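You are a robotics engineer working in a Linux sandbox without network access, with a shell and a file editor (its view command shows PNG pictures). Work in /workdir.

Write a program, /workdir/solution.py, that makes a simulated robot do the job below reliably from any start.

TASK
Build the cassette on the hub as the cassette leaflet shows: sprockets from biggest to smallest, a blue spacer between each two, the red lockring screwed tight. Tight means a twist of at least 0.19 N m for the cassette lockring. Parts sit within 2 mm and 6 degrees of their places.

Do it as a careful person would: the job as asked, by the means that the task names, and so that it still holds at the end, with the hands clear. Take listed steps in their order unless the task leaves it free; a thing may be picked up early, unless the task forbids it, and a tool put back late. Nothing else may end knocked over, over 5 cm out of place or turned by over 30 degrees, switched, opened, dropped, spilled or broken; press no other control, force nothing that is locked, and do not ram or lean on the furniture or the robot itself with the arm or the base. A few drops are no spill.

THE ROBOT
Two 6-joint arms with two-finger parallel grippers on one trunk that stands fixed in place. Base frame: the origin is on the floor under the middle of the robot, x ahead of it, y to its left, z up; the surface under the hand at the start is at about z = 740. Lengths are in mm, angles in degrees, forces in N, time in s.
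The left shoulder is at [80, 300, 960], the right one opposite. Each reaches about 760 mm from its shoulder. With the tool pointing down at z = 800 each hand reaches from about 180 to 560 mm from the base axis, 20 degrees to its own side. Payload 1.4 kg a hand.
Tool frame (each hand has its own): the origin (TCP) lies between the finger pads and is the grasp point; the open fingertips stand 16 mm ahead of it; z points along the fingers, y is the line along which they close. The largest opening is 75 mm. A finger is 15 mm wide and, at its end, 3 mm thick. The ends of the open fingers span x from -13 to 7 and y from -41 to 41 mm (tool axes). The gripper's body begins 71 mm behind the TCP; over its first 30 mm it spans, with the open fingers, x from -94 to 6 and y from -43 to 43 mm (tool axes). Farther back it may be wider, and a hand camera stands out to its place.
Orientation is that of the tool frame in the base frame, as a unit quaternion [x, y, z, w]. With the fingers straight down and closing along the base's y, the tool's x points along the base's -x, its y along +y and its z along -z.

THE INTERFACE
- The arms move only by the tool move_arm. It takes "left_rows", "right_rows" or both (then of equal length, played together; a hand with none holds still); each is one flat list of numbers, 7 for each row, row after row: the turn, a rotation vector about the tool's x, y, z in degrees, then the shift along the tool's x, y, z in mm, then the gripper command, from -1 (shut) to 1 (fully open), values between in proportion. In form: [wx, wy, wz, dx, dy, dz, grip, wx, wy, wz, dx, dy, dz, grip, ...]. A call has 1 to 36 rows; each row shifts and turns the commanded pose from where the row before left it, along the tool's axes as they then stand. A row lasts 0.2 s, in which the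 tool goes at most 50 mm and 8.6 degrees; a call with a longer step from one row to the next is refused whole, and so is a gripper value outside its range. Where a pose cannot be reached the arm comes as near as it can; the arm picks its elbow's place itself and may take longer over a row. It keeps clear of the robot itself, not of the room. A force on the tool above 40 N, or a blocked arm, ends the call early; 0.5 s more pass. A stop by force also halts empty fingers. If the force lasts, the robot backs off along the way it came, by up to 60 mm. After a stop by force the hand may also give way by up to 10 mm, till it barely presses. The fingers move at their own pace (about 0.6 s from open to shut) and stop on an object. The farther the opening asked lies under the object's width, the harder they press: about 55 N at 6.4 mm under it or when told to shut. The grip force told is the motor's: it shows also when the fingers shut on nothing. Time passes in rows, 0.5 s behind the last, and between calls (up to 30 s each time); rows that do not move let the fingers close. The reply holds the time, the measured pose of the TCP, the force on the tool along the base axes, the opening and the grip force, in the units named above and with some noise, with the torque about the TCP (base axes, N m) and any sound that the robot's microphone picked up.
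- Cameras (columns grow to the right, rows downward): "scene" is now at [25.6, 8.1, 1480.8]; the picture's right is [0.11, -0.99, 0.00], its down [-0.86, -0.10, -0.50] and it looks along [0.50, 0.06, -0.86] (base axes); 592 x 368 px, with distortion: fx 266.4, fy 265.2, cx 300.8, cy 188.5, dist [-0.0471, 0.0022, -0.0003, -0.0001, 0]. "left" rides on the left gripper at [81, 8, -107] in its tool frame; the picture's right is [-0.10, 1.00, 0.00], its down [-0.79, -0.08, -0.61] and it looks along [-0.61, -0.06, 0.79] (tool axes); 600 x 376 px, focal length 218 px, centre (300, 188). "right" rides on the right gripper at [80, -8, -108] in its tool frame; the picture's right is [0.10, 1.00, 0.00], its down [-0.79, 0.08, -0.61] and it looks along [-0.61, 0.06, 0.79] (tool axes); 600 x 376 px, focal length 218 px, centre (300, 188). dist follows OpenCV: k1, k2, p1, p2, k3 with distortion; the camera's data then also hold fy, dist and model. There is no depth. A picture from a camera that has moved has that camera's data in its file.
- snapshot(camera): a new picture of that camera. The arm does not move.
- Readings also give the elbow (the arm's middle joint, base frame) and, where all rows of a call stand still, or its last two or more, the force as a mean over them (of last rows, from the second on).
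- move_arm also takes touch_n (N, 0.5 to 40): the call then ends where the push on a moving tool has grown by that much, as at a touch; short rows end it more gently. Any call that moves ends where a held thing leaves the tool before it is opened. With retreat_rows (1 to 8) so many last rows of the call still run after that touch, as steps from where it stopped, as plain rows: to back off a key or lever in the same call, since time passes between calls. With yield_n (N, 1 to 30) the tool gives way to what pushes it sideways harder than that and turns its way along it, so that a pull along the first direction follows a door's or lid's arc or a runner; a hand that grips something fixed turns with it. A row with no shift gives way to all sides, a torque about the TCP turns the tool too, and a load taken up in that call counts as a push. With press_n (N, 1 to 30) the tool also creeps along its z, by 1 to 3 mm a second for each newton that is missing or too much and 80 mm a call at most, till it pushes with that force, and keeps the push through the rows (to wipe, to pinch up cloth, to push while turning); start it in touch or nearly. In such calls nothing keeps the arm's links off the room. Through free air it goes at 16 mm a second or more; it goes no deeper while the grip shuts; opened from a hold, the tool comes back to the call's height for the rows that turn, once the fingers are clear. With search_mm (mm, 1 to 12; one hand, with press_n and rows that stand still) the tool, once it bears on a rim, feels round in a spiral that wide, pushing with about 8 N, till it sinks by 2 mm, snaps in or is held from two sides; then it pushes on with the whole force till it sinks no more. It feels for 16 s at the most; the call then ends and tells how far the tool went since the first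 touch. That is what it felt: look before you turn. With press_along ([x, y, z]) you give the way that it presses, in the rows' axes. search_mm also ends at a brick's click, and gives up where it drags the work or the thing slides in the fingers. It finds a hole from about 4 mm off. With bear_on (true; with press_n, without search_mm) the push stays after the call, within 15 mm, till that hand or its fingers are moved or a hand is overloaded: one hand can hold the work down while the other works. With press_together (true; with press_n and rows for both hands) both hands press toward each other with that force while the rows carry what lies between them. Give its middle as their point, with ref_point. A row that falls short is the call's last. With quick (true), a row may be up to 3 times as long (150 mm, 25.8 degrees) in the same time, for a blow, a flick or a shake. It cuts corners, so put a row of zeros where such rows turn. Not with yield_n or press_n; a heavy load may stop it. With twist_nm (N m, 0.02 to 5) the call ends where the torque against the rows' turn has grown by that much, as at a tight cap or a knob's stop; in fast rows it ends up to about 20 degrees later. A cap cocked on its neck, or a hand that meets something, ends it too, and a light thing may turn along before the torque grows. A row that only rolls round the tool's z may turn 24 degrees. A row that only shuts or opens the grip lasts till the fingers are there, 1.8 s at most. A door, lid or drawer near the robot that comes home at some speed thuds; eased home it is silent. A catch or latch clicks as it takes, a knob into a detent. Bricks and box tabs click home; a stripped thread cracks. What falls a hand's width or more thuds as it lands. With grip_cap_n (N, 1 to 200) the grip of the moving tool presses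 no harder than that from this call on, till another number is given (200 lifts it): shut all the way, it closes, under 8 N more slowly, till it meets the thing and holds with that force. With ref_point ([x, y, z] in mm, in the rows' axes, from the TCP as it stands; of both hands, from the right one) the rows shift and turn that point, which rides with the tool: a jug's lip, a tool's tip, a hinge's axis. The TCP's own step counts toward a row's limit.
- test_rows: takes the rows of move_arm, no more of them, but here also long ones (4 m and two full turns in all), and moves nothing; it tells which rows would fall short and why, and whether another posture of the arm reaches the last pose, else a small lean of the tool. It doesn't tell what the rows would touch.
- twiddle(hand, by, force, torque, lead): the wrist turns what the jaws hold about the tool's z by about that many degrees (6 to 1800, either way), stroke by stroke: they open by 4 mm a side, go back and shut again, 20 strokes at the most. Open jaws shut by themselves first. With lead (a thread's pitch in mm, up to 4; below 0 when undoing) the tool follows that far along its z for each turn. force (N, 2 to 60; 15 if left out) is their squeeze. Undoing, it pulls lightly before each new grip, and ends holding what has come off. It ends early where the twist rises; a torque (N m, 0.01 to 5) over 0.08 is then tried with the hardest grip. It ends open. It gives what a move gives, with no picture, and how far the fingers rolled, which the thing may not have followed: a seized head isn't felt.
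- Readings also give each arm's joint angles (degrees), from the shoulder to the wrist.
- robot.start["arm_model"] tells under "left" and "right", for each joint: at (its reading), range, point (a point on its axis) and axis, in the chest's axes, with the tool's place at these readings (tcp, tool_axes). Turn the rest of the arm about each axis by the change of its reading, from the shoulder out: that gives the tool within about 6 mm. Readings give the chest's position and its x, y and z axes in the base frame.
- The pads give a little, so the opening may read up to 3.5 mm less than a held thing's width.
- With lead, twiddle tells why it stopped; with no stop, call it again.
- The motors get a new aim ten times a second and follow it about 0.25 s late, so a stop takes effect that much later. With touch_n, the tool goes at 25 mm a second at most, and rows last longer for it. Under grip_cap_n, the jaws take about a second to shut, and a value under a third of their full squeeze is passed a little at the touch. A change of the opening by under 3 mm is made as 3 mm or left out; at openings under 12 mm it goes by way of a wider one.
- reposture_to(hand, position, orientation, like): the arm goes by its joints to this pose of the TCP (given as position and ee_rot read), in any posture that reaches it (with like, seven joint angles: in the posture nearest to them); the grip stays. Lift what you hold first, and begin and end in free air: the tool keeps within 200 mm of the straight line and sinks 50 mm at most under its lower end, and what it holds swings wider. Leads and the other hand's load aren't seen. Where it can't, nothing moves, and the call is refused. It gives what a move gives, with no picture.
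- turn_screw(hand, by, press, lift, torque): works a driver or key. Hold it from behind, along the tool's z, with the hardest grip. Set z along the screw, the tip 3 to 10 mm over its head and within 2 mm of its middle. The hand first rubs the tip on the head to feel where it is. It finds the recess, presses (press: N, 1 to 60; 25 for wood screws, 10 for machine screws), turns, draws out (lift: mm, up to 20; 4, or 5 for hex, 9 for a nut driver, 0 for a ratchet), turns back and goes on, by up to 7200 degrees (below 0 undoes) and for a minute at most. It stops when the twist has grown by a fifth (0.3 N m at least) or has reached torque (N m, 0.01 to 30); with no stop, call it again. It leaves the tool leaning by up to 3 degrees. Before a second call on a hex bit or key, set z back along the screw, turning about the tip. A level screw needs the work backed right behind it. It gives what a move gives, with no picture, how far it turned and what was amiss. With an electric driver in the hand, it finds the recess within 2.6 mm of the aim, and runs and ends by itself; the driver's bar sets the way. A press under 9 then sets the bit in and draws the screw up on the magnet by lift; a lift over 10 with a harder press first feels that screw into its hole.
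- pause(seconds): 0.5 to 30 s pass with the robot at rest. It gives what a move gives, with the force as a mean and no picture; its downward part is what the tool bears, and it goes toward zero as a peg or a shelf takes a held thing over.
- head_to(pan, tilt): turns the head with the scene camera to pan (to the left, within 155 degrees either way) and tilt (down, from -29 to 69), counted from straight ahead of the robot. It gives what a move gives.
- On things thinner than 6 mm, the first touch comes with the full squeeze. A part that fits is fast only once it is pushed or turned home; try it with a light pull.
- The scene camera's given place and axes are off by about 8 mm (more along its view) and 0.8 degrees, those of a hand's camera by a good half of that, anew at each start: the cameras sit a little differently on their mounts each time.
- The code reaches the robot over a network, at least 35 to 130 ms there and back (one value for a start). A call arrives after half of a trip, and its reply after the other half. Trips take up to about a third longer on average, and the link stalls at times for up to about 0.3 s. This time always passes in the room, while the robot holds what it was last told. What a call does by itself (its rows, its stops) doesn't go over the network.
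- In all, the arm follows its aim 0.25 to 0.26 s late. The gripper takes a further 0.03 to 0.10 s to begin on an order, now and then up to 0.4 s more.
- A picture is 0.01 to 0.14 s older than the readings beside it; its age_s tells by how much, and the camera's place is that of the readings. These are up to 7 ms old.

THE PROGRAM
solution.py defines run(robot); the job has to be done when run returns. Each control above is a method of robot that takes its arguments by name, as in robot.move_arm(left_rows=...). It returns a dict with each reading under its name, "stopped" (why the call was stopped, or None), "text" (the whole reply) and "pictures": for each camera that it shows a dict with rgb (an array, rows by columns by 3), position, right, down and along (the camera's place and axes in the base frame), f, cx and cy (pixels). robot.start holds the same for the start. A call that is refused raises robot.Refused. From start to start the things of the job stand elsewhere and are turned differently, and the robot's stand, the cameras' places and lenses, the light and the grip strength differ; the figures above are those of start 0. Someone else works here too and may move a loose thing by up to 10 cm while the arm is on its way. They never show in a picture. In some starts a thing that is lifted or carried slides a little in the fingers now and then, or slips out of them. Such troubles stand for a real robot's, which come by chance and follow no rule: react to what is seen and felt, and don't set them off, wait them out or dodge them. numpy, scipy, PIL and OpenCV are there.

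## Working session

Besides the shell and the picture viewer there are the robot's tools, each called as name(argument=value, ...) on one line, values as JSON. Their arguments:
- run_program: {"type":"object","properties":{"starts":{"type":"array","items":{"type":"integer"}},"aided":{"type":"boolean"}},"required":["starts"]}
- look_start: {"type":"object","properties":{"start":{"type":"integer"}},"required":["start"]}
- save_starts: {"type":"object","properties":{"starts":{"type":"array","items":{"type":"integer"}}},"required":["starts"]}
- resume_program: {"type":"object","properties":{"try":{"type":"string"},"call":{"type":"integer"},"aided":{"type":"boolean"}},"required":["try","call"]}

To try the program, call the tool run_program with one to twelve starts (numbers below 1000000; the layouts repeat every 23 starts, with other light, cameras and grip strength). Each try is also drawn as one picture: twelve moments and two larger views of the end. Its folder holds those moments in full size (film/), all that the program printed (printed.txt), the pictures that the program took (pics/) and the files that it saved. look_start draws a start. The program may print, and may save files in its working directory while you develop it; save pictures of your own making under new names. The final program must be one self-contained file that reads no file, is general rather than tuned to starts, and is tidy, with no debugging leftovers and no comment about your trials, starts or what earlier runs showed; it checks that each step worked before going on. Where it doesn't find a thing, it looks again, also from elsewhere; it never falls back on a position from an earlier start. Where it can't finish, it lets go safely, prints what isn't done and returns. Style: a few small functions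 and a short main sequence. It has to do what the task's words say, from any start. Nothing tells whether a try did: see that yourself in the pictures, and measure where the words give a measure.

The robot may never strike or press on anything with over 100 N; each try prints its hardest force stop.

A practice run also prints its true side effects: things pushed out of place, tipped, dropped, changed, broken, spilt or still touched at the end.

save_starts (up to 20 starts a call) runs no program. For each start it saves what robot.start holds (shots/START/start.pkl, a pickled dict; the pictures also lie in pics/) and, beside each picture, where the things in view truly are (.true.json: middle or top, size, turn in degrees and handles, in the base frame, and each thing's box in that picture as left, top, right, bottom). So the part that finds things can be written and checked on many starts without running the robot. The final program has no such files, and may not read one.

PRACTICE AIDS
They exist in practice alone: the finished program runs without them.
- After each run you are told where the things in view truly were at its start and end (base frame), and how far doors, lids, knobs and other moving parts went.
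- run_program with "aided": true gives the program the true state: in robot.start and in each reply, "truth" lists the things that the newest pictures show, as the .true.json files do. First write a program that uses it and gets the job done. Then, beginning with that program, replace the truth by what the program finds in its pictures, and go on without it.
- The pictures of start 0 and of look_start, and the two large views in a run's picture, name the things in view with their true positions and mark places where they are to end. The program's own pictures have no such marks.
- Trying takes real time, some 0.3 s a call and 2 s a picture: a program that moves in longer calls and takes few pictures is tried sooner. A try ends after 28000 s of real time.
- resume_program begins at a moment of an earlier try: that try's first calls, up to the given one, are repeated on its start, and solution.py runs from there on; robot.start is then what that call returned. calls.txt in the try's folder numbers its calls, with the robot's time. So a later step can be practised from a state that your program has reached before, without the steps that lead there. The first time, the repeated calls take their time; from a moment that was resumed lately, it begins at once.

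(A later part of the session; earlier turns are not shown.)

```bash
cd /workdir && ls && wc -l src/* && cat mk.sh && cat ed.py && cat src/z_modes.py | head -80
```

```text
arm.py
arm2.py
ba.py
base.py
bba.py
bfit.py
dev.py
dl.py
dr.py
e1.py
e2.py
e3.py
e4.py
ed.py
fr.py
geo.py
gfit.py
gfit2.py
hl.py
ik.py
ins.py
kin.py
kp.py
lay.py
lg.sh
li.py
mk.sh
old
ov.py
pics
pl.sh
plan.py
res.py
rm.py
rp.py
rr.sh
rs.py
runs
sheet.py
shots
sm.py
solution.py
sr.py
src
start0
t.py
t10.py
t11.py
t12.py
t13.py
t14.py
t15.py
t16.py
t17.py
t18.py
t19.py
t2.py
t20.py
t21.py
t22.py
t23.py
t24.py
t3.py
t4.py
t5.py
t6.py
t7.py
t8.py
t9.py
tr.py
v
x.py
zoom.py
   97 src/a_kin.py
  195 src/b_vision.py
   79 src/c_scene.py
   49 src/d_track.py
  186 src/e_arm.py
  234 src/f_bench.py
  587 src/g_task.py
  122 src/z_dev.py
   14 src/z_modes.py
 1563 total
cat src/[a-z]_*.py > solution.py && python3 -c "import ast;ast.parse(open('solution.py').read())"
def P(f): return f if '.' in f else f'src/{f}.py'
def sub(f,*pairs):
    f=P(f);s=open(f).read()
    for a,b in zip(pairs[::2],pairs[1::2]):
        assert a in s,a
        s=s.replace(a,b)
    open(f,'w').write(s)
def cut(f,a,b,new):
    f=P(f);s=open(f).read();i=s.index(a);j=s.index(b,i+1) if b else len(s);open(f,'w').write(s[:i]+new+s[j:])
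def _hold(depth):
    def f(b):
        w=b.waiting;b.waiting=[w[0],w[2]]+[w[1]]+w[3:]
        for p in w[0],w[2]:
            p.depth=depth;b.expect(p,p.home,[2,2,4,.5,2,1]);log('== add_part',p.name)
            try:
                take(b);carry(b);a=b.holder
                for force in 22,12,7,4,1:
                    a.send([a.command]*15,grip_cap_n=force);log('  HOLD',force,a.opening,a.reply[a.hand+'_gripper_force'])
                    b.see(a)
            except Trouble as e: report(b,e)
            b.holder.let_go(20);b.holder.lift(30);b.expect(p,b.hub(887),SLIP);b.waiting.pop(0)
    return f
_MODES={'all':_faulty(4)}
```

```bash
cd /workdir && cat src/a_*.py src/b_*.py
```

```text
from collections import namedtuple
from contextlib import suppress
from itertools import islice, product
from operator import itemgetter

import cv2
import numpy as np
from scipy.spatial.transform import Rotation

X, Y, Z = np.eye(3)
inv, norm = np.linalg.inv, np.linalg.norm


# ---------------------------------------------------------------- frames

def turn(vector):
    """The 4x4 frame turned by a rotation vector in degrees."""
    frame = np.eye(4)
    frame[:3, :3] = cv2.Rodrigues(np.radians(np.asarray(vector, float)))[0]
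    return frame


def shift(x, y, z):
    frame = np.eye(4)
    frame[:3, 3] = x, y, z
    return frame


def nudge(six):
    return shift(*six[3:]) @ turn(six[:3])


def difference(a, b):
    """The turn and the shift that lead from frame a to frame b, in a's axes."""
    step = inv(a) @ b
    return np.r_[Rotation.from_matrix(step[:3, :3]).as_rotvec(degrees=True), step[:3, 3]]


def between(a, b, count):
    """Evenly spaced frames from after a up to b."""
    return [a @ nudge(difference(a, b) * (k + 1) / count) for k in range(count)]


# ---------------------------------------------------------------- arm kinematics

SIDE = {"left": 1, "right": -1}
LINKS = [(Z, (20, 0, 0)), (Y, (0, 0, 264)), (Y, (0, 0, 252.24)), (Y, (0, 0, 74)), (-X, (0, 0, 0)), (Z, (44, 0, 166.1))]
LIMITS = np.array([[-140, 140], [-88, 118], [12, 161], [-74.2, 101.8], [-88, 88], [-118, 118]])


def chain(hand, joints):
    """The frame in front of each joint, and last the tool's."""
    frames = [shift(60, 300 * SIDE[hand], 960)]
    for angle, (axis, link) in zip(joints, LINKS):
        frames.append(frames[-1] @ turn(axis * angle) @ shift(*link))
    return np.array(frames)


def leverage(frames, levers, force):
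    """The torque about each joint of a force at the end of its lever."""
    axes = np.array([frame[:3, :3] @ axis for frame, (axis, _) in zip(frames, LINKS)])
    return (np.cross(levers, force) * axes).sum(1)


def joints_for(hand, tool):
    """The joint angles for a tool frame; the elbow's is negative by the missing reach."""
    wrist = (tool @ [-44, 0, -166.1, 1])[:3] - [60, 300 * SIDE[hand], 960]
    swing = np.arctan2(wrist[1], wrist[0])
    axes = (turn(-Z * np.degrees(swing)) @ tool)[:3, :3]
    dip = np.arctan2(-axes[2, 2], axes[0, 2])
    out, up = norm(wrist[:2]) - 20 - 74 * np.cos(dip), wrist[2] + 74 * np.sin(dip)
    upper, fore, span = 264, 252.24, np.hypot(out, up)
    elbow = np.arccos(np.clip((span ** 2 - upper ** 2 - fore ** 2) / (2 * upper * fore), -1, 1))
    shoulder = np.arctan2(out, up) - np.arctan2(fore * np.sin(elbow), upper + fore * np.cos(elbow))
    level = np.array([-np.sin(dip), 0, -np.cos(dip)])
    roll = np.arctan2(-level @ axes[:, 1], level @ axes[:, 0])
    joints = np.degrees([swing, shoulder, elbow, dip + np.pi / 2 - shoulder - elbow, np.arcsin(axes[1, 2]), roll])
    joints[2] -= max(0, span - upper - fore)
    return joints


def in_range(joints):
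    """The joints brought into their ranges; an elbow that is too straight is bent without lowering the wrist."""
    bend = np.clip(LIMITS[2, 0] - joints[2], 0, LIMITS[2, 0])
    return (joints - bend * np.array([0, .5, 0, .5, 0, 0])).clip(*LIMITS.T)


def read_tool(reply, hand):
    frame = shift(*reply[hand + "_position"])
    frame[:3, :3] = Rotation.from_quat(reply[hand + "_ee_rot"]).as_matrix()
    return frame


def camera_frame(picture):
    frame = shift(*picture["position"])
    frame[:3, :3] = Rotation.from_matrix(np.transpose([picture["right"], picture["down"], picture["along"]])).as_matrix()
    return frame


# ---------------------------------------------------------------- edge models
# An edge model has a row for each point: its place, the edge's direction (the thing lies to the left,
# seen from above), the thing's half thickness there, and the thing's tone.

ANY, GREEN, BLUE, RED, LIGHT = range(5)


def edges(points, directions, tone=ANY, half=0.):
    directions = np.broadcast_to(directions, points.shape)
    return np.c_[points, directions / norm(directions, axis=1)[:, None], np.tile([half, tone], (len(points), 1))]


def polyline(corners, spacing, tone=ANY, half=0.):
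    corners, lines = np.array(corners, float), []
    for a, b in zip(corners, corners[1:]):
        count = max(1, round(norm(b - a) / spacing))
        lines.append(edges(a + np.outer((np.arange(count) + .5) / count, b - a), b - a, tone, half))
    return np.vstack(lines)


def rectangle(x, y, z, half_x, half_y, spacing, tone=ANY, half=0.):
    signs = (1, 1), (-1, 1), (-1, -1), (1, -1), (1, 1)
    return polyline([(x + a * half_x, y + b * half_y, z) for a, b in signs], spacing, tone, half)


def polar(radius, degrees):
    angle = np.radians(degrees)
    return np.stack([radius * np.cos(angle), radius * np.sin(angle), 0 * angle], -1)


def circle(centre, radius, count, tone=ANY, half=0.):
    angle = np.arange(count) * 360 / count
    return edges(centre + polar(radius, angle), polar(1, angle + 90), tone, half)


def hole(model):
    return model * [1, 1, 1, -1, -1, -1, 1, 1]


def ring_model(outer, inner, half, tone):
    return np.vstack([circle(0, outer, 48, tone, half), hole(circle(0, inner, 40, tone, half))])


def lockring_model():
    return np.vstack([circle(0, 21.4, 48, RED, 4.65), circle(Z * 4.65, 21.4, 24), hole(circle(Z * 4.65, 13.4, 32))])


def sprocket_model(teeth):
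    pitch = 6.35 / np.sin(np.pi / teeth)
    flank, tooth = (a.ravel() for a in np.meshgrid([-.75, -.4, 0, .4, .75], np.arange(teeth)))
    outline = [polar(pitch - 4 + 7.2 * abs(t) ** 2.3, (tooth + .5 + t / 2) * 360 / teeth) for t in (flank, flank + .01)]
    tabs = np.arange(9) * 40.
    model = [edges(outline[0], outline[1] - outline[0])]
    for radius, angle, way in (15.9, 0, -90), (16.8, 8, 0), (17.95, 20, -90), (16.8, 32, 180):
        model.append(edges(polar(radius, tabs + angle), polar(1, tabs + angle + way)))
    if teeth > 17:
        size = min(5.5, .67 * teeth - 9.5)
        model += [hole(circle(centre, size, 8)) for centre in polar(pitch / 2 + 9.85, tabs)]
    return np.vstack(model) + .9 * np.eye(8)[2]


def finger_model(hand):
    front = [(6, 37.3, 16), (6, 39.7, 16), (6, 44.4, -10.2), (7.5, 60.4, -52.3)]
    back = [(-6, 37.3, 16), (-12.55, 37.3, 10.3), (-39.4, 38.8, -20.15)]
    lines = [np.multiply(line, (1, side, 1)) for line in (front, back) for side in (1, -1)]
    lines += [[(7.5, -60.4, -52.3), (7.5, -60.4, -60.7), (-20, -60.4, -60.7)], [(7.5, 9, -62.44), (7.5, 28, -62.44)]]
    return np.vstack([polyline(np.multiply(line, (1, SIDE[hand], 1)), 2.5) for line in lines])


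def place(frame, points):
    return points @ frame[:3, :3].T + frame[:3, 3]


def moved(frame, model):
    return np.c_[place(frame, model[:, :3]), model[:, 3:6] @ frame[:3, :3].T, model[:, 6:]]


# ---------------------------------------------------------------- fitting models to a picture

Fit = namedtuple("Fit", "merit share nudge information")


def tones(rgb):
    """How green, blue, red and light each pixel is."""
    r, g, b = np.moveaxis(rgb, -1, 0)
    total = r + g + b + 30
    shares = (g - np.maximum(r, .9 * b)) / total * 25 - .4, (b - np.maximum(r, g)) / total * 12 - .9, (r - np.maximum(g, b)) / total * 8 - 1.2
    return [share.clip(0, 1) for share in shares] + [np.log(total)]


def slope(image):
    return (cv2.Sobel(image, -1, 1, 0) + 1j * cv2.Sobel(image, -1, 0, 1)) / 8


def spread_out(field, blur):
    """Blur a complex image so that a thin line keeps its height."""
    real, imaginary = (cv2.GaussianBlur(np.float32(part), (0, 0), blur) for part in (field.real, field.imag))
    return (real + 1j * imaginary) * float(2.5 * np.hypot(blur, 1))


class View:
    """A hand camera's picture. Pixels are complex numbers: column + 1j * row."""

    def __init__(self, picture):
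        self.light = cv2.GaussianBlur(np.float32(picture["rgb"]) ** 2, (0, 0), .6)
        self.rgb = np.sqrt(self.light)
        self.focal, self.centre = picture["f"], complex(picture["cx"] - .5, picture["cy"] - .5)
        self.inside = np.pad(np.ones(np.subtract(self.rgb.shape[:2], 8), bool), 4)
        colour = slope(self.rgb)
        fields = [(colour ** 2).sum(-1) / ((abs(colour) ** 2).sum(-1) + 40) / 3] + [slope(t) for t in tones(self.rgb)]
        self.fields = {blur: np.stack([spread_out(field, blur) for field in fields]) for blur in (6, 3, 1.5, .7)}

    def pixel(self, points):
        return self.centre + self.focal * (points[..., 0] + 1j * points[..., 1]) / np.maximum(points[..., 2], 5)

    def index(self, pixels):
        rows, columns = self.inside.shape
        return (pixels.imag + .5).astype(int).clip(0, rows - 1), (pixels.real + .5).astype(int).clip(0, columns - 1)

    def project(self, model, frame):
        """The visible edge points: pixels, inward normals, their motion for a nudge of the frame, tones."""
        points, eye = model[:, :3].copy(), inv(frame)[:3, 3]
        outward = np.cross(model[:, 3:6], Z)
        points[:, 2] += model[:, 6] * np.sign(((points - eye) * outward).sum(1) * (eye[2] - points[:, 2]))
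        seen = place(frame, points)
        pixels = self.pixel(seen)
        along = self.pixel(place(frame, points + .01 * model[:, 3:6])) - pixels
        normals = -1j * np.exp(1j * np.angle(along)) * np.where(eye[2] < points[:, 2], -1, 1)
        motion = np.stack([self.pixel(place(frame @ nudge(step), points)) - pixels for step in np.eye(6) * .01]) * 100
        visible = np.flatnonzero((seen[:, 2] > 20) & self.inside[self.index(pixels)])
        return pixels[visible], normals[visible], motion[:, visible], model[visible, 7].astype(int)

    def nearest_edges(self, pixels, normals, tone, reach):
        """How far along each normal the best edge lies, and its strength from 0 to 1."""
        steps = np.arange(-reach - 1, reach + 1.01, .5)
        probes = pixels[:, None] + normals[:, None] * steps
        profile = cv2.remap(self.light, np.float32(probes.real), np.float32(probes.imag), cv2.INTER_CUBIC, borderMode=cv2.BORDER_REPLICATE)
        rise = norm(profile[:, 2:] - profile[:, :-2], axis=-1) / np.sqrt(4 * abs(profile).mean((1, 2))[:, None] + 100)
        before, at, after, steps = rise[:, :-2], rise[:, 1:-1], rise[:, 2:], steps[2:-2]
        agreement = self.agreement(probes[:, 2:-2], normals[:, None], tone[:, None], 1.5).clip(0)
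        peaks = np.where((at >= before) & (at >= after), at, 0)
        best = np.arange(len(pixels)), (np.sqrt(peaks) * agreement * np.exp(-.5 * (steps / reach) ** 2)).argmax(1)
        offset = steps[best[1]] + (.25 * (before - after) / np.minimum(before - 2 * at + after, -1e-6))[best].clip(-.5, .5)
        return offset, (peaks[best] / 12).clip(0, 1) * (agreement[best] * 4).clip(0, 1)

    def agreement(self, pixels, normals, tone, blur):
        return (self.fields[blur][(tone, *self.index(pixels))] * np.where(tone == ANY, normals ** 2, normals).conj()).real

    def guesses(self, model, frame, spread):
        """Promising nudges of the frame, from a random search that goes from blurred to sharp edges."""
        pixels, normals, motion, tone = self.project(model, frame)
        random, stiffness = np.random.default_rng(0), inv(spread)
        metric = (motion @ motion.conj().T).real / max(1, len(pixels))

        def score(nudges, blur):
            fit = self.agreement(pixels + nudges @ motion, normals, tone, blur).clip(-1, 1).sum(-1) / max(1, len(pixels))
            return fit - .004 * (nudges @ stiffness * nudges).sum(-1)

        blurs = [blur for blur in self.fields if blur < 1 + .5 * np.sqrt(np.trace(metric @ spread))]
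        pool = random.multivariate_normal(np.zeros(6), 2 * spread, 1500 * len(blurs))
        pool = pool[np.argsort(-score(pool, blurs[0]))[:24]]
        for blur in np.repeat(blurs, 4):
            steps = random.multivariate_normal(np.zeros(6), inv(4 * stiffness + 5 * metric / blur ** 2), (len(pool), 25))
            steps[:, 0] = 0
            pool += steps[np.arange(len(pool)), score(pool[:, None] + steps, blur).argmax(1)]
        return [np.zeros(6), *pool[np.argsort(-score(pool, blurs[-1]))[:6]]]

    def refine(self, model, frame, spread, guess):
        """Pull the model onto the nearest edges. Bright things look swollen, which must not count as nearness.

        A thing seen edge on would fit any line, so that is no fit."""
        stiffness = inv(spread)
        for reach in 4, 3, 2, 2, 1.5:
            pixels, normals, motion, tone = self.project(model, frame @ nudge(guess))
            eye = inv(frame @ nudge(guess))[:3, 3]
            if len(pixels) < 8 or abs(eye[2]) < .16 * norm(eye):
                return Fit(-np.inf, 0, guess, np.zeros((6, 6)))
            offset, strength = self.nearest_edges(pixels, normals, tone, reach)
            across, step, swell = (motion * normals.conj()).real, np.zeros(6), 0
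            for _ in range(4):
                weight = strength / (1 + ((offset - swell - step @ across) / (.4 * reach)) ** 2) ** 2
                mean = weight / (weight.sum() + 1)
                pull = (across - (across @ mean)[:, None]) * weight * 10 / (1 + weight.sum() / 60)
                step = np.linalg.solve(pull @ across.T + stiffness, pull @ offset - stiffness @ guess)
                swell = np.clip((offset - step @ across) @ mean, -.4, .4)
            guess = guess + step
        share = weight.sum() / (len(pixels) + 10)
        return Fit(share - .003 * guess @ stiffness @ guess, share, guess, pull @ across.T)

    def fit(self, model, frame, spread):
        """Fit a model that is expected at frame (in the camera's frame), give or take the covariance spread."""
        fits = [self.refine(model, frame, spread, guess) for guess in self.guesses(model, frame, spread)]
        return max(fits, key=lambda fit: fit.merit)
```

```bash
cd /workdir && cat src/c_*.py src/d_*.py src/e_*.py
```

```text
# ---------------------------------------------------------------- the kit
# Places are given in the board's frame: x away from the robot, y to the left, z as in the base frame.

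TABLE_TOP, BOARD_TOP, LEAFLETS = 740, 752, 120
SLOTS = {28: 0, 25: 248, 23: -459, 21: -218, 19: 126, 17: -336}
PEGS = {15: 175.3, 14: 267.3, 13: 85.2}
SPACER_PEGS = [(x, -244 - 75 * k) for x in (-151, -76) for k in range(4)]
ALL_PEGS = np.array(SPACER_PEGS + [(-113.7, y) for y in (4, *PEGS.values())])
MAT = (-76.5, -114, BOARD_TOP, 106.25, 421.75)
LABELS = [(-29.15, y) for y in SLOTS.values()] + [(-163.8, y) for y in PEGS.values()]
BOARD = np.vstack([rectangle(*MAT, 10, GREEN)]
                  + [hole(rectangle(x, y, BOARD_TOP + .3, 9.1, 17.1, 6.5, GREEN)) for x, y in LABELS]
                  + [circle((x, y, 765.5), 15.85, 16, LIGHT) for x, y in SPACER_PEGS])
HUB_PLACE = shift(-126.1, -114.7, 0)
SEAT, RIB_TOP, SPLINE_TOP, THREAD_TOP, ABOVE_HUB = 848.5, 885, 886.7, 894.9, 920
RING_START, RING_HOME = 896.2, 893.1
HUB_OUTLINE = [(787, 12), (790, 27), (840, 12), (842.5, 27), (SEAT, 20.5), (SPLINE_TOP, 16.8), (THREAD_TOP, 12.1), (899, 4.6)]
HUB = np.vstack([rectangle(0, 0, 762.2, 47.5, 59.1, 6, half=8.8), circle(Z * 789.1, 26.8, 40, half=1.6),
                 circle(Z * 841.1, 26.8, 48, half=1.3), circle(Z * 890.5, 12.05, 48, half=4.3),
                 hole(circle(Z * 896.6, 4.7, 16, LIGHT, -1.75))])


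def in_box(points, middle, half, margin):
    return (abs(points - middle) < np.add(half, margin)).all(-1)


def floor_under(points):
    return np.where(in_box(points[..., :2], MAT[:2], MAT[3:], 4), BOARD_TOP, TABLE_TOP)


def in_hub(points, outline, margin):
    """Which points (hub frame) lie in a body of revolution, given as (top, radius) from the bottom up."""
    tops, radii = np.transpose(outline)
    height, distance = points[..., 2:], norm(points[..., :2], axis=-1, keepdims=True)
    return ((height < tops + margin) & (height > np.r_[0, tops[:-1]] - abs(margin)) & (distance < radii + margin)).any(-1)


def in_hand(points, opening, margin):
    """Which points (tool frame) lie in the fingers, the gripper's body or its camera."""
    x, y, z = points[..., 0], abs(points[..., 1]), points[..., 2]
    heights = -62, -52, -10, 10, 16
    fingers = ((abs(z + 23) < 39 + margin) & (x < 6.5 + margin) & (x > np.interp(z, heights, (-96, -96, -39, -13, -6)) - margin)
               & (y > opening / 2 - margin) & (y < opening / 2 + np.interp(z, heights, (23, 23, 7, 3.5, 2.4)) + margin))
    boxes = ((-44, 0, -78), (53, max(50, opening / 2 + 24), 17)), ((-44, 0, -145), (38, 38, 55)), ((55, 0, -117), (55, 26, 21))
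    return fingers | np.any([in_box(points, *box, margin) for box in boxes], 0)


def hand_points(opening):
    """Points spread over the hand, in the tool's frame."""
    grid = np.stack(np.meshgrid(np.arange(-96, 111, 12.8), np.linspace(-1, 1, 9) * max(49, opening / 2 + 23), np.arange(-63, -200, -14.)), -1).reshape(-1, 3)
    outline = [(6, 23, -62), (6, 7, -10), (6, 1, 16), (-6, 1, 16), (-13, 1, 10), (-96, 23, -52), (-96, 1, -52), (-13, 1, 10)]
    finger = polyline(np.add(outline, (0, opening / 2, 0)), 4)[:, :3]
    return np.vstack([grid[in_hand(grid, opening, 0)], finger, finger * (1, -1, 1)])


def scene_pixels(picture, points):
    axes = np.array([picture["right"], picture["down"], picture["along"]])
    seen = (points - picture["position"]) @ axes.T
    flat = (seen[..., :2] / np.maximum(seen[..., 2:], 1)).clip(-2, 2)
    k1, k2 = picture.get("dist", (0, 0))[:2]
    square = (flat ** 2).sum(-1, keepdims=True)
    focal = picture["f"], picture.get("fy", picture["f"])
    return np.float32(flat * (1 + k1 * square + k2 * square ** 2) * focal + (picture["cx"] - .5, picture["cy"] - .5))


def find_board(picture):
    """The board's frame in the base frame, from the green mat in a scene picture, and how well it matches."""
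    green = tones(cv2.GaussianBlur(np.float32(picture["rgb"]), (0, 0), .7))[0]
    grid = np.stack(np.meshgrid(np.arange(100, 850, 4.), np.arange(-800, 800, 4.), BOARD_TOP, indexing="ij"), -1)[:, :, 0]
    template = np.pad(np.pad(np.full((47, 205), .1, np.float32), 3, constant_values=1), 3, constant_values=-1)
    found = []
    for yaw in np.arange(-30, 30.1, .5):
        points = place(turn(Z * yaw), grid)
        match = cv2.matchTemplate(cv2.remap(green, scene_pixels(picture, points), None, cv2.INTER_LINEAR), template, cv2.TM_CCORR)
        x, y, _ = points[tuple(np.add(np.unravel_index(match.argmax(), match.shape), np.array(template.shape) // 2))]
        found.append((shift(x, y, 0) @ turn(Z * yaw) @ shift(-MAT[0], -MAT[1], 0), match.max() / template.clip(0).sum()))
    return max(found, key=lambda entry: entry[1])


# ---------------------------------------------------------------- keeping track of things

class Belief:
    """A Kalman filter over named blocks of numbers."""

    def __init__(self):
        self.mean, self.covariance, self.blocks = np.zeros(0), np.zeros((0, 0)), {}

    def __getitem__(self, name):
        return self.mean[self.blocks[name]]

    def forget(self, name, sigma, keep=0.):
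        """Let a block go back toward zero, give or take sigma."""
        if name not in self.blocks:
            self.blocks[name] = len(self.mean) + np.arange(len(sigma))
            self.mean, self.covariance = np.pad(self.mean, (0, len(sigma))), np.pad(self.covariance, (0, len(sigma)))
        scale = np.ones(len(self.mean))
        scale[self.blocks[name]] = keep
        self.mean *= scale
        self.covariance *= np.outer(scale, scale)
        self.loosen(name, np.multiply(sigma, np.sqrt(1 - keep ** 2)))

    def loosen(self, name, sigma):
        self.covariance[self.blocks[name], self.blocks[name]] += np.square(sigma)

    def correct(self, slopes, surprise, sigma):
        """Learn from measurements that differ by surprise from what was expected; outliers count less."""
        spread = slopes @ self.covariance @ slopes.T + sigma ** 2 * np.eye(len(slopes))
        gain, most = self.covariance @ slopes.T @ inv(spread), 2 * np.sqrt(spread.diagonal())
        self.mean += gain @ surprise.clip(-most, most)
        self.covariance -= gain @ spread @ gain.T

    def match(self, view, model, frame_of, enough):
        """Fit a model expected at frame_of() and learn from it if enough of its edges are there."""
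        frame, slopes = frame_of(), np.zeros((6, len(self.mean)))
        for i in range(len(self.mean)):
            self.mean[i] += .001
            slopes[:, i] = difference(frame, frame_of()) / .001
            self.mean[i] -= .001
        spread = slopes @ self.covariance @ slopes.T + np.diag([1e-5] * 3 + [.01] * 3)
        fit = view.fit(model, frame, spread)
        if fit.share >= enough:
            gain = self.covariance @ slopes.T @ inv(spread)
            self.mean += gain @ fit.nudge
            self.covariance -= gain @ (spread - inv(inv(spread) + fit.information)) @ gain.T
            self.covariance = (self.covariance + self.covariance.T) / 2
        return fit


# ---------------------------------------------------------------- one arm

class Trouble(Exception):
    """A step did not work."""


PLAY = np.array([.2, .08, .1, .15, .2, .2])
FRICTION = np.array([.22, .75, .42, .4, .32, .3])
STIFFNESS = np.array([1400, 1400, 1400, 175, 175, 175])


def loads(hand, joints):
    """What the error of each joint's reading may depend on: nothing, gravity, its direction, the angle."""
    frames = chain(hand, joints)
    centres = np.vstack([frames[1:6, :3, 3], place(frames[6], np.array([-30, 0, -100]))])
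    masses = np.triu(np.tile([0, 1, .8, .4, 0, .8], (6, 1)))
    torque = leverage(frames, masses @ centres - masses.sum(1)[:, None] * frames[:6, :3, 3], -Z) / (800, 800, 500, 150, 60, 30)
    return np.array([np.ones(6), torque, np.tanh(15 * torque), joints / 90])


class Arm:
    """Moves a hand in the board's frame, allowing for joint friction and for the errors of its readings."""

    def __init__(self, robot, hand, belief):
        self.robot, self.hand, self.belief = robot, hand, belief
        self.lag = Belief()
        self.resume(robot.start)
        self.lag.forget("friction", np.full(6, .1))
        self.lag.forget("bias", np.full(6, .25))
        self.mount = self.given_mount = inv(self.command) @ camera_frame(robot.start["pictures"][hand])
        self.joints = joints_for(hand, self.command)
        self.weight = 0
        self.asked = self.opening = robot.start[hand + "_gripper_width"]
        self.start_over(np.eye(4))
        self.note(self.command)

    def start_over(self, board):
        """Forget the errors that were learnt, and go by the board's rough frame in the base frame."""
        self.shoulder = inv(board) @ chain(self.hand, [])[0]
        self.belief.forget((self.hand, "base"), [.5, .5, 1, 15, 15, 3])
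        self.belief.forget((self.hand, "joints"), np.repeat([1.5, .5, .15, .4], 6))
        self.belief.forget((self.hand, "tip"), [.4, .4, .4, 1.5, 1.5, 2])
        self.belief.forget((self.hand, "play"), PLAY)
        self.belief.forget((self.hand, "size"), [1, 1])

    def resume(self, reply):
        """Rows count from the robot's commanded pose, which is only roughly the pose that it reads."""
        self.command = self.anchor = read_tool(reply, self.hand)
        self.lag.forget("command", [.5, .5, .5, 3, 3, 3])

    def relax(self, reply):
        """Command the hand to be where it is, so that it stops pushing."""
        position, orientation, like = (reply[f"{self.hand}_{name}"] for name in ("position", "ee_rot", "joint angles"))
        self.resume(reply)
        with suppress(self.robot.Refused):
            reply = self.robot.reposture_to(hand=self.hand, position=position, orientation=orientation, like=like)
        self.opening = reply[self.hand + "_gripper_width"]

    def note(self, reading):
        joints = joints_for(self.hand, reading)
        self.lag.forget("bias", np.full(6, .25), .97 * np.exp(-abs(joints - self.joints).max() / 30))
        self.belief.forget((self.hand, "play"), PLAY, .97 * np.exp(-abs(joints - self.joints) / (.5, 8, 8, 8, 2, 2)))
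        self.joints, self.loads = joints, loads(self.hand, joints)

    def base(self):
        return self.shoulder @ nudge(self.belief[self.hand, "base"]) @ inv(chain(self.hand, [])[0])

    def errors(self, load):
        return (self.belief[self.hand, "joints"].reshape(4, 6) * load).sum(0) + self.belief[self.hand, "play"]

    def tool(self, joints=None):
        """Where the tool truly is, now or at these joint readings."""
        true = self.joints + self.errors(self.loads) if joints is None else joints + self.errors(loads(self.hand, joints))
        return self.base() @ chain(self.hand, true)[-1] @ nudge(self.belief[self.hand, "tip"])

    def camera(self):
        return self.tool() @ self.mount

    def solve(self, tool):
        """The joint readings at which the tool truly is there."""
        true = joints_for(self.hand, inv(self.base()) @ tool @ inv(nudge(self.belief[self.hand, "tip"])))
        return true - self.errors(loads(self.hand, true))

    def give(self, joints, force):
        """How far ahead the joints must be commanded for the tool to push with a force."""
        frames = self.base() @ chain(self.hand, joints)
        return leverage(frames, (frames[6] - frames[:6])[:, :3, 3], force) / STIFFNESS

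    def bearing(self, tool, force):
        """The joints to ask for so that the tool, held at this pose, pushes with a force."""
        joints = self.solve(tool)
        return joints + self.give(joints, force)

    def slack(self, *tools):
        """How many degrees these poses stay inside the joints' ranges and off the robot's body."""
        joints = np.array([self.solve(tool) for tool in tools])
        wrist = chain(self.hand, joints[-1, :3])[-1, :3, 3]
        body = max(wrist[0] - 210, wrist[2] - 960) / 4
        joints = np.vstack([joints, joints + self.belief[self.hand, "joints"][:6]])
        return min(body, np.minimum((joints - LIMITS[:, 0]) * (1, 1, .4, 1, 1, 1), LIMITS[:, 1] - joints).min())

    def send(self, aims, **options):
        rows = []
        for aim in aims:
            step = difference(self.command, aim)
            for frame in between(self.command, aim, int(max(norm(step[:3]) / 8.5, norm(step[3:]) / 49)) + 1):
                rows.append([*difference(self.command, frame), min(1, self.asked / 37.5 - 1)])
                self.command = frame
        for first in range(0, len(rows), 36):
            self.reply = self.robot.move_arm(**{self.hand + "_rows": np.ravel(rows[first:first + 36]).tolist()}, **options)
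            self.note(read_tool(self.reply, self.hand))
            halt = self.reply["stopped"] or "out of reach" * ("out of reach" in self.reply["text"])
            for arm in self, self.other:
                arm.opening = self.reply[arm.hand + "_gripper_width"]
                if halt and (arm is self or arm.hand + " hand" in halt):
                    arm.relax(self.reply)
            if halt:
                raise Trouble(f"the {self.hand} arm's move ended early ({halt})")

    def commanded(self, joints, error):
        return self.anchor @ nudge(error) @ inv(self.anchor) @ chain(self.hand, joints)[-1]

    def follow(self, path, free=True, **options):
        """Go through these joint readings, each joint commanded ahead by what its friction takes."""
        aims, way = [], np.zeros(6)
        for last, joints in zip([self.joints, *path], path):
            way = (way + (joints - last) / .1).clip(-1, 1)
            aim = joints + way * (FRICTION + self.lag["friction"]) + self.lag["bias"] + self.give(joints, self.weight * Z)
            aims.append(self.commanded(in_range(aim), self.lag["command"]))
        self.send(aims, **options)
        self.lag.loosen("command", [.01, .01, .01, .15, .15, .15])
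        miss = difference(self.tool(), self.tool(in_range(path[-1])))
        if free and norm(miss / (3, 3, 3, 15, 15, 15)) > .7: log('  MISS', miss)
        if free and norm(miss / (3, 3, 3, 15, 15, 15)) > 1:
            self.relax(self.reply)
            if norm(miss[3:]) > 30:
                raise Trouble(f"the {self.hand} hand is held up")
        elif free and self.joints[2] > 25 and np.allclose(aim, in_range(aim)):
            nudged = [joints_for(self.hand, self.commanded(self.joints, step)) - self.joints for step in np.eye(6) * .01]
            slopes, moving = np.c_[np.transpose(nudged) * 100, np.diag(way), np.eye(6)], abs(way) == 1
            self.lag.correct(slopes[moving], (path[-1] - self.joints)[moving], .25 if len(path) < 5 else .6)

    def glide(self, tool, pace=8, **options):
        """Move the tool in a straight line, so many millimetres a row."""
        step = difference(self.tool(), tool)
        count = int(max(norm(step[3:]), 3 * norm(step[:3])) / pace) + 1
        self.follow([self.solve(frame) for frame in between(self.tool(), tool, count)], **options)

    def settle(self, tool, tolerance=1.2):
        for _ in range(4):
            if norm(difference(self.tool(), tool) * (.4, .4, .4, 1, 1, 1)) < tolerance:
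                break
            self.glide(tool)
            if norm(difference(self.tool(), tool)[3:]) > 16:
                raise Trouble(f"the {self.hand} hand is held up")

    def grip(self, opening, force=100):
        self.asked = opening
        for _ in range(3):
            self.follow([self.joints] * 2, grip_cap_n=force)
            if opening or self.reply[self.hand + "_gripper_force"] > 10:
                break

    def let_go(self, gap):
        """Stop pushing, then open the fingers by a gap."""
        self.weight = 0
        self.follow([self.joints])
        self.grip(min(75, self.opening + gap))

    def lift(self, height):
        self.glide(shift(0, 0, height) @ self.tool(), free=False)

    def snapshot(self):
        return self.robot.snapshot(camera=self.hand)["pictures"][self.hand]

    def find_mount(self, pictures):
        """Place the camera on the hand by the open fingers, which stand still in all its pictures."""
        view = View(dict(pictures[0], rgb=np.mean([picture["rgb"] for picture in pictures], 0)))
        frames = [shift(0, 0, depth) @ inv(self.given_mount) for depth in range(-40, 41, 10)]
        fits = [view.fit(finger_model(self.hand), frame, np.diag([.3] * 3 + [25] * 3)) for frame in frames]
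        fit, frame = max(zip(fits, frames), key=lambda pair: pair[0].share)
        log('  mount', fit.share)
        if fit.share > .45:
            self.mount = inv(frame @ nudge(fit.nudge))
```

```bash
cd /workdir && cat src/f_*.py
```

```text
# ---------------------------------------------------------------- the parts and the bench

class Part:
    """A sprocket, a spacer or the lockring. Its frame has z along its axis.

    If it misses its way onto the hub, it rests on a ledge there."""

    def __init__(self, name, model, radius, half, home, ledge, teeth=0):
        self.name, self.model, self.radius, self.half, self.teeth = name, model, radius, half, teeth
        self.rest = ledge + half
        self.home, self.frame, self.tried = home, home, []
        self.wide = teeth in SLOTS
        self.width, self.depth = (radius - 15, 12) if self.wide else (2 * radius, 3.5)
        self.opening = min(75, self.width + (22 if self.wide else 16))

    def contains(self, points, margin):
        distance = norm(points[..., :2], axis=-1)
        return (abs(points[..., 2]) < self.half + margin) & (distance < self.radius + margin) & (distance > (13 if self.half > 2 else 16) - margin)


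def sprocket(teeth):
    radius = 6.35 / np.sin(np.pi / teeth) + 3.2
    if teeth in SLOTS:
        home = shift(0, SLOTS[teeth], 751.3 + radius) @ turn(Y * -90) @ turn(Z * 186.7)
    else:
        home = shift(-113.7, PEGS[teeth], 763) @ turn(Z * (7 * teeth - 90))
    return Part(f"{teeth}-tooth sprocket", sprocket_model(teeth), radius, .9, home, SPLINE_TOP, teeth)


def cassette():
    """The sprockets, the spacers and the lockring in the leaflet's order."""
    spacers = [Part(f"spacer {k + 1}", ring_model(21.8, 18.25, 1.325, BLUE), 21.7, 1.325, shift(x, y, 763), RIB_TOP)
               for k, (x, y) in enumerate(SPACER_PEGS)]
    sprockets = [sprocket(teeth) for teeth in sorted([*SLOTS, *PEGS], reverse=True)]
    lockring = Part("lockring", lockring_model(), 21.1, 4.5, shift(-113.7, 4, 760.8), THREAD_TOP + 1)
    spacers[-1].depth, sprockets[-1].depth = .8, 1.5
    return [part for pair in zip(sprockets, spacers + [lockring]) for part in pair]


def pointing(point, heading, tilt):
    """The tool at a point, its fingers tilted from straight down toward the heading."""
    return shift(*point) @ turn(Z * heading) @ turn(Y * (180 - tilt))


IMPOSSIBLE = 1000


def best(options):
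    """The choice of the cheapest of (cost, choice) pairs."""
    cost, choice = min(options, key=itemgetter(0), default=(np.inf, None))
    if cost > IMPOSSIBLE:
        raise Trouble("no hand reaches there")
    return choice


def heading_of(vector):
    return np.degrees(np.arctan2(vector[1], vector[0]))


SLIP = np.array([2.5, 7, 2.5, 2.5, .7, 2])
NUDGED = np.array([2, 2, 3, 2, 2, 1])
RELEASED = np.array([3, 3, 3, 1, 1, 2])


class Bench:
    """What is known of the board, the hub, the parts and both arms."""

    def __init__(self, robot):
        self.robot, self.belief = robot, Belief()
        self.arms = {hand: Arm(robot, hand, self.belief) for hand in SIDE}
        self.waiting, self.stack, self.part, self.holder = cassette(), [], None, None
        self.hub_model = HUB
        left, right = self.arms.values()
        left.other, right.other = right, left
        self.belief.forget("hub", [2, 4, 4])
        self.belief.forget("part", np.ones(6))

    def hub(self, z=0):
        yaw, x, y = self.belief["hub"]
        return HUB_PLACE @ shift(x, y, z) @ turn(Z * yaw)

    def stack_top(self):
        return SEAT + sum(2 * part.half for part in self.stack)

    def seat(self):
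        """The height to which the part in work slides down the hub."""
        return RING_START if self.part is self.waiting[-1] else self.stack_top() + self.part.half

    def seated(self):
        return self.hub(self.seat()) @ turn(Z * heading_of((inv(self.hub()) @ self.pose())[:, 0]))

    def stack_up(self):
        """Count the part in work as seated; from now on its edges show where the hub is."""
        self.hub_model = np.vstack([self.hub_model, moved(inv(self.hub()) @ self.seated(), self.part.model)])
        self.stack.append(self.waiting.pop(0))
        self.part = None

    def pose(self):
        """The frame of the part in work."""
        part = self.part
        error = nudge(self.belief["part"])
        return self.holder.tool() @ error @ part.frame if self.holder else part.frame @ error

    def expect(self, part, frame, sigma, holder=None):
        self.part, self.holder, part.frame = part, holder, inv(holder.tool()) @ frame if holder else frame
        self.belief.forget("part", sigma)
        for arm in self.arms.values():
            arm.weight = (part.radius ** 2 - 17 ** 2) / 2500 * (arm is holder)

    def solid(self, points, margin, arms):
        """Which points lie in the hub, its jig, the slots, the pegs, the waiting parts or these arms' hands."""
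        tops = SEAT + np.cumsum([2 * part.half for part in self.stack])
        outline = sorted(HUB_OUTLINE + [(top, part.radius) for top, part in zip(tops, self.stack)])
        local = place(inv(self.hub()), points)
        hit = in_hub(local, outline, margin) | in_box(local, (0, 0, 762), (47.5, 59, 9), margin)
        for y in SLOTS.values():
            hit |= in_box(points, (0, y, 760), (10.8, 38, 8), margin)
        for part in self.waiting:
            if part is not self.part:
                hit |= part.contains(place(inv(part.frame), points), max(margin, .5))
        if margin > 0:
            low = points[..., 2] < 765.5 + margin
            hit[low] |= (norm(points[low][:, None, :2] - ALL_PEGS, axis=-1) < 16 + min(margin, 2)).any(-1)
            hit |= points[..., 0] > LEAFLETS
        for arm in arms:
            hit |= in_hand(place(inv(arm.tool()), points), arm.opening, max(margin, 1))
        return hit

    def visible(self, arm, model, frame):
        """Those edges of a thing that nothing known hides from this hand's camera."""
        points = place(frame, model[:, :3] + np.outer(abs(model[:, 6]), Z))
        sight = arm.camera()[:3, 3] - points
        rays = points[:, None] + sight[:, None] * np.linspace(.1, .85, 130)[:, None] ** 2
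        hidden = self.solid(rays, -1, self.arms.values())
        if self.part and model is not self.part.model:
            hidden |= self.part.contains(place(inv(self.pose()), rays), .5)
        return model[~hidden.any(1)]

    def match(self, arm, view, model, frame_of, enough):
        """The share of a thing's edges that the view shows; if it is enough, the belief follows them.

        Only its size tells how far away a small thing is, and each camera misjudges that a little."""
        def seen():
            frame = inv(arm.camera()) @ frame_of()
            frame[:3, 3] *= 1 + self.belief[arm.hand, "size"] @ doubt
            return frame

        doubt = (0, 0) if model is BOARD else (.005, 0) if model is self.hub_model else (0, .004 if self.part.teeth else .011)
        return self.belief.match(view, self.visible(arm, model, frame_of()), seen, enough).share

    def look(self, arm, picture=None):
        """Take a picture, and place the hand by the board and the hub in it."""
        picture = picture or arm.snapshot()
        arm.note(camera_frame(picture) @ inv(arm.given_mount))
        view = View(picture)
        self.belief.forget((arm.hand, "size"), [1, 1], .9)
        view.board_share = self.match(arm, view, BOARD, lambda: np.eye(4), .22)
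        self.belief.loosen("hub", [.2, .4, .4])
        view.hub_share = self.match(arm, view, self.hub_model, self.hub, .25)
        return view

    def see(self, arm):
        """Look for the part in work where it is expected, then less and less strictly."""
        view, belief, enough = self.look(arm), self.belief, .3 if self.part.teeth else .25
        before, trials = (belief.mean, belief.covariance), []
        for doubt in .25, 1, 2.3:
            belief.mean, belief.covariance = map(np.copy, before)
            belief.loosen("part", doubt * (SLIP if self.holder else NUDGED))
            share = self.match(arm, view, self.part.model, self.pose, enough)
            trials.append((share >= enough, share - .04 * doubt, belief.mean, belief.covariance))
            if share > .52:
                break
        seen, _, belief.mean, belief.covariance = max(trials, key=itemgetter(0, 1))
        return seen

    def clear(self, arm, tool, margin, grasping=False):
        """Whether the hand, with what it holds, has this much room at a pose."""
        part = self.part
        points = hand_points(part.opening if grasping else max(arm.opening, arm.asked))
        if part and self.holder is arm:
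            points = np.vstack([points, place(part.frame, part.model[:, :3])])
        wrist = arm.base() @ chain(arm.hand, joints_for(arm.hand, inv(arm.base()) @ tool))[3]
        points = np.vstack([place(tool, points), place(wrist, np.array(list(product((-38, 0, 38), repeat=3))))])
        floor = floor_under(points)
        if grasping:
            return not ((points[:, 2] < floor + 1.9) | self.solid(points, margin, ())).any()
        if part and not self.holder and part.contains(place(inv(self.pose()), points), margin).any():
            return False
        return not ((points[:, 2] < floor + margin) | self.solid(points, margin, [arm.other])).any()

    def route(self, arm, tool):
        """The way to a pose in an arch that is as low as the things in the way allow, if there is one."""
        start, goal, ends = arm.joints, arm.solve(tool), np.array([arm.tool()[:3, 3], tool[:3, 3]])
        for room, rise in product((20, 8, 0), range(0, 201, 20)):
            path = []
            for time in np.linspace(0, 1, int(max(abs(goal - start) / (3.5, 3.5, 3.5, 6, 6, 7)) + rise / 12) + 4)[1:]:
                share, arch = time ** 2 * (3 - 2 * time), np.sin(np.pi * time)
                frame = arm.tool(start + share * (goal - start))
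                frame[:3, 3] = (1 - share, share) @ ends + Z * rise * arch
                path.append(in_range(arm.solve(frame)))
                if not self.clear(arm, arm.tool(path[-1]), 2 + min(room, abs(goal - start).max()) * arch ** 2):
                    break
            else:
                log('  travel', arm.hand[0], 'rise', rise, len(path))
                return self.eased(arm, path)

    def eased(self, arm, path):
        """The same way, gone more slowly where it leads close by something."""
        counts = [1 if self.clear(arm, arm.tool(joints), 20) else 3 for joints in path]
        return [step for last, joints, count in zip([arm.joints, *path], path, counts) for step in np.linspace(last, joints, count + 1)[1:]]

    def travel(self, arm, tool):
        path = self.route(arm, tool)
        if not path:
            raise Trouble(f"the {arm.hand} hand has no free way")
        arm.follow(path)

    def facing(self, arm, point, tilt, swing=0):
        """The tool at a point, tilted away from its shoulder."""
        return pointing(point, heading_of(point - arm.shoulder[:3, 3]) + swing, tilt)

    def park(self, arm):
        tool = self.facing(arm, place(arm.shoulder, np.array([255, 125 * SIDE[arm.hand], -20])), 15)
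        if norm(difference(arm.tool(), tool)) > 20:
            self.travel(arm, tool)

    def watch(self, arm, point):
        """Bring a hand's camera as near to a point as is good for seeing it."""
        arm.asked = 75
        poses = [(tilt + back / 2, self.facing(arm, point + Z * 75, tilt, SIDE[arm.hand] * -20) @ shift(40 + back / 2, 0, -15 - back))
                 for back, tilt in product(range(0, 180, 20), range(0, 50, 5))]
        self.travel(arm, best((cost, pose) for cost, pose in poses if arm.slack(pose) > 3 and self.clear(arm, pose, 8)))
```

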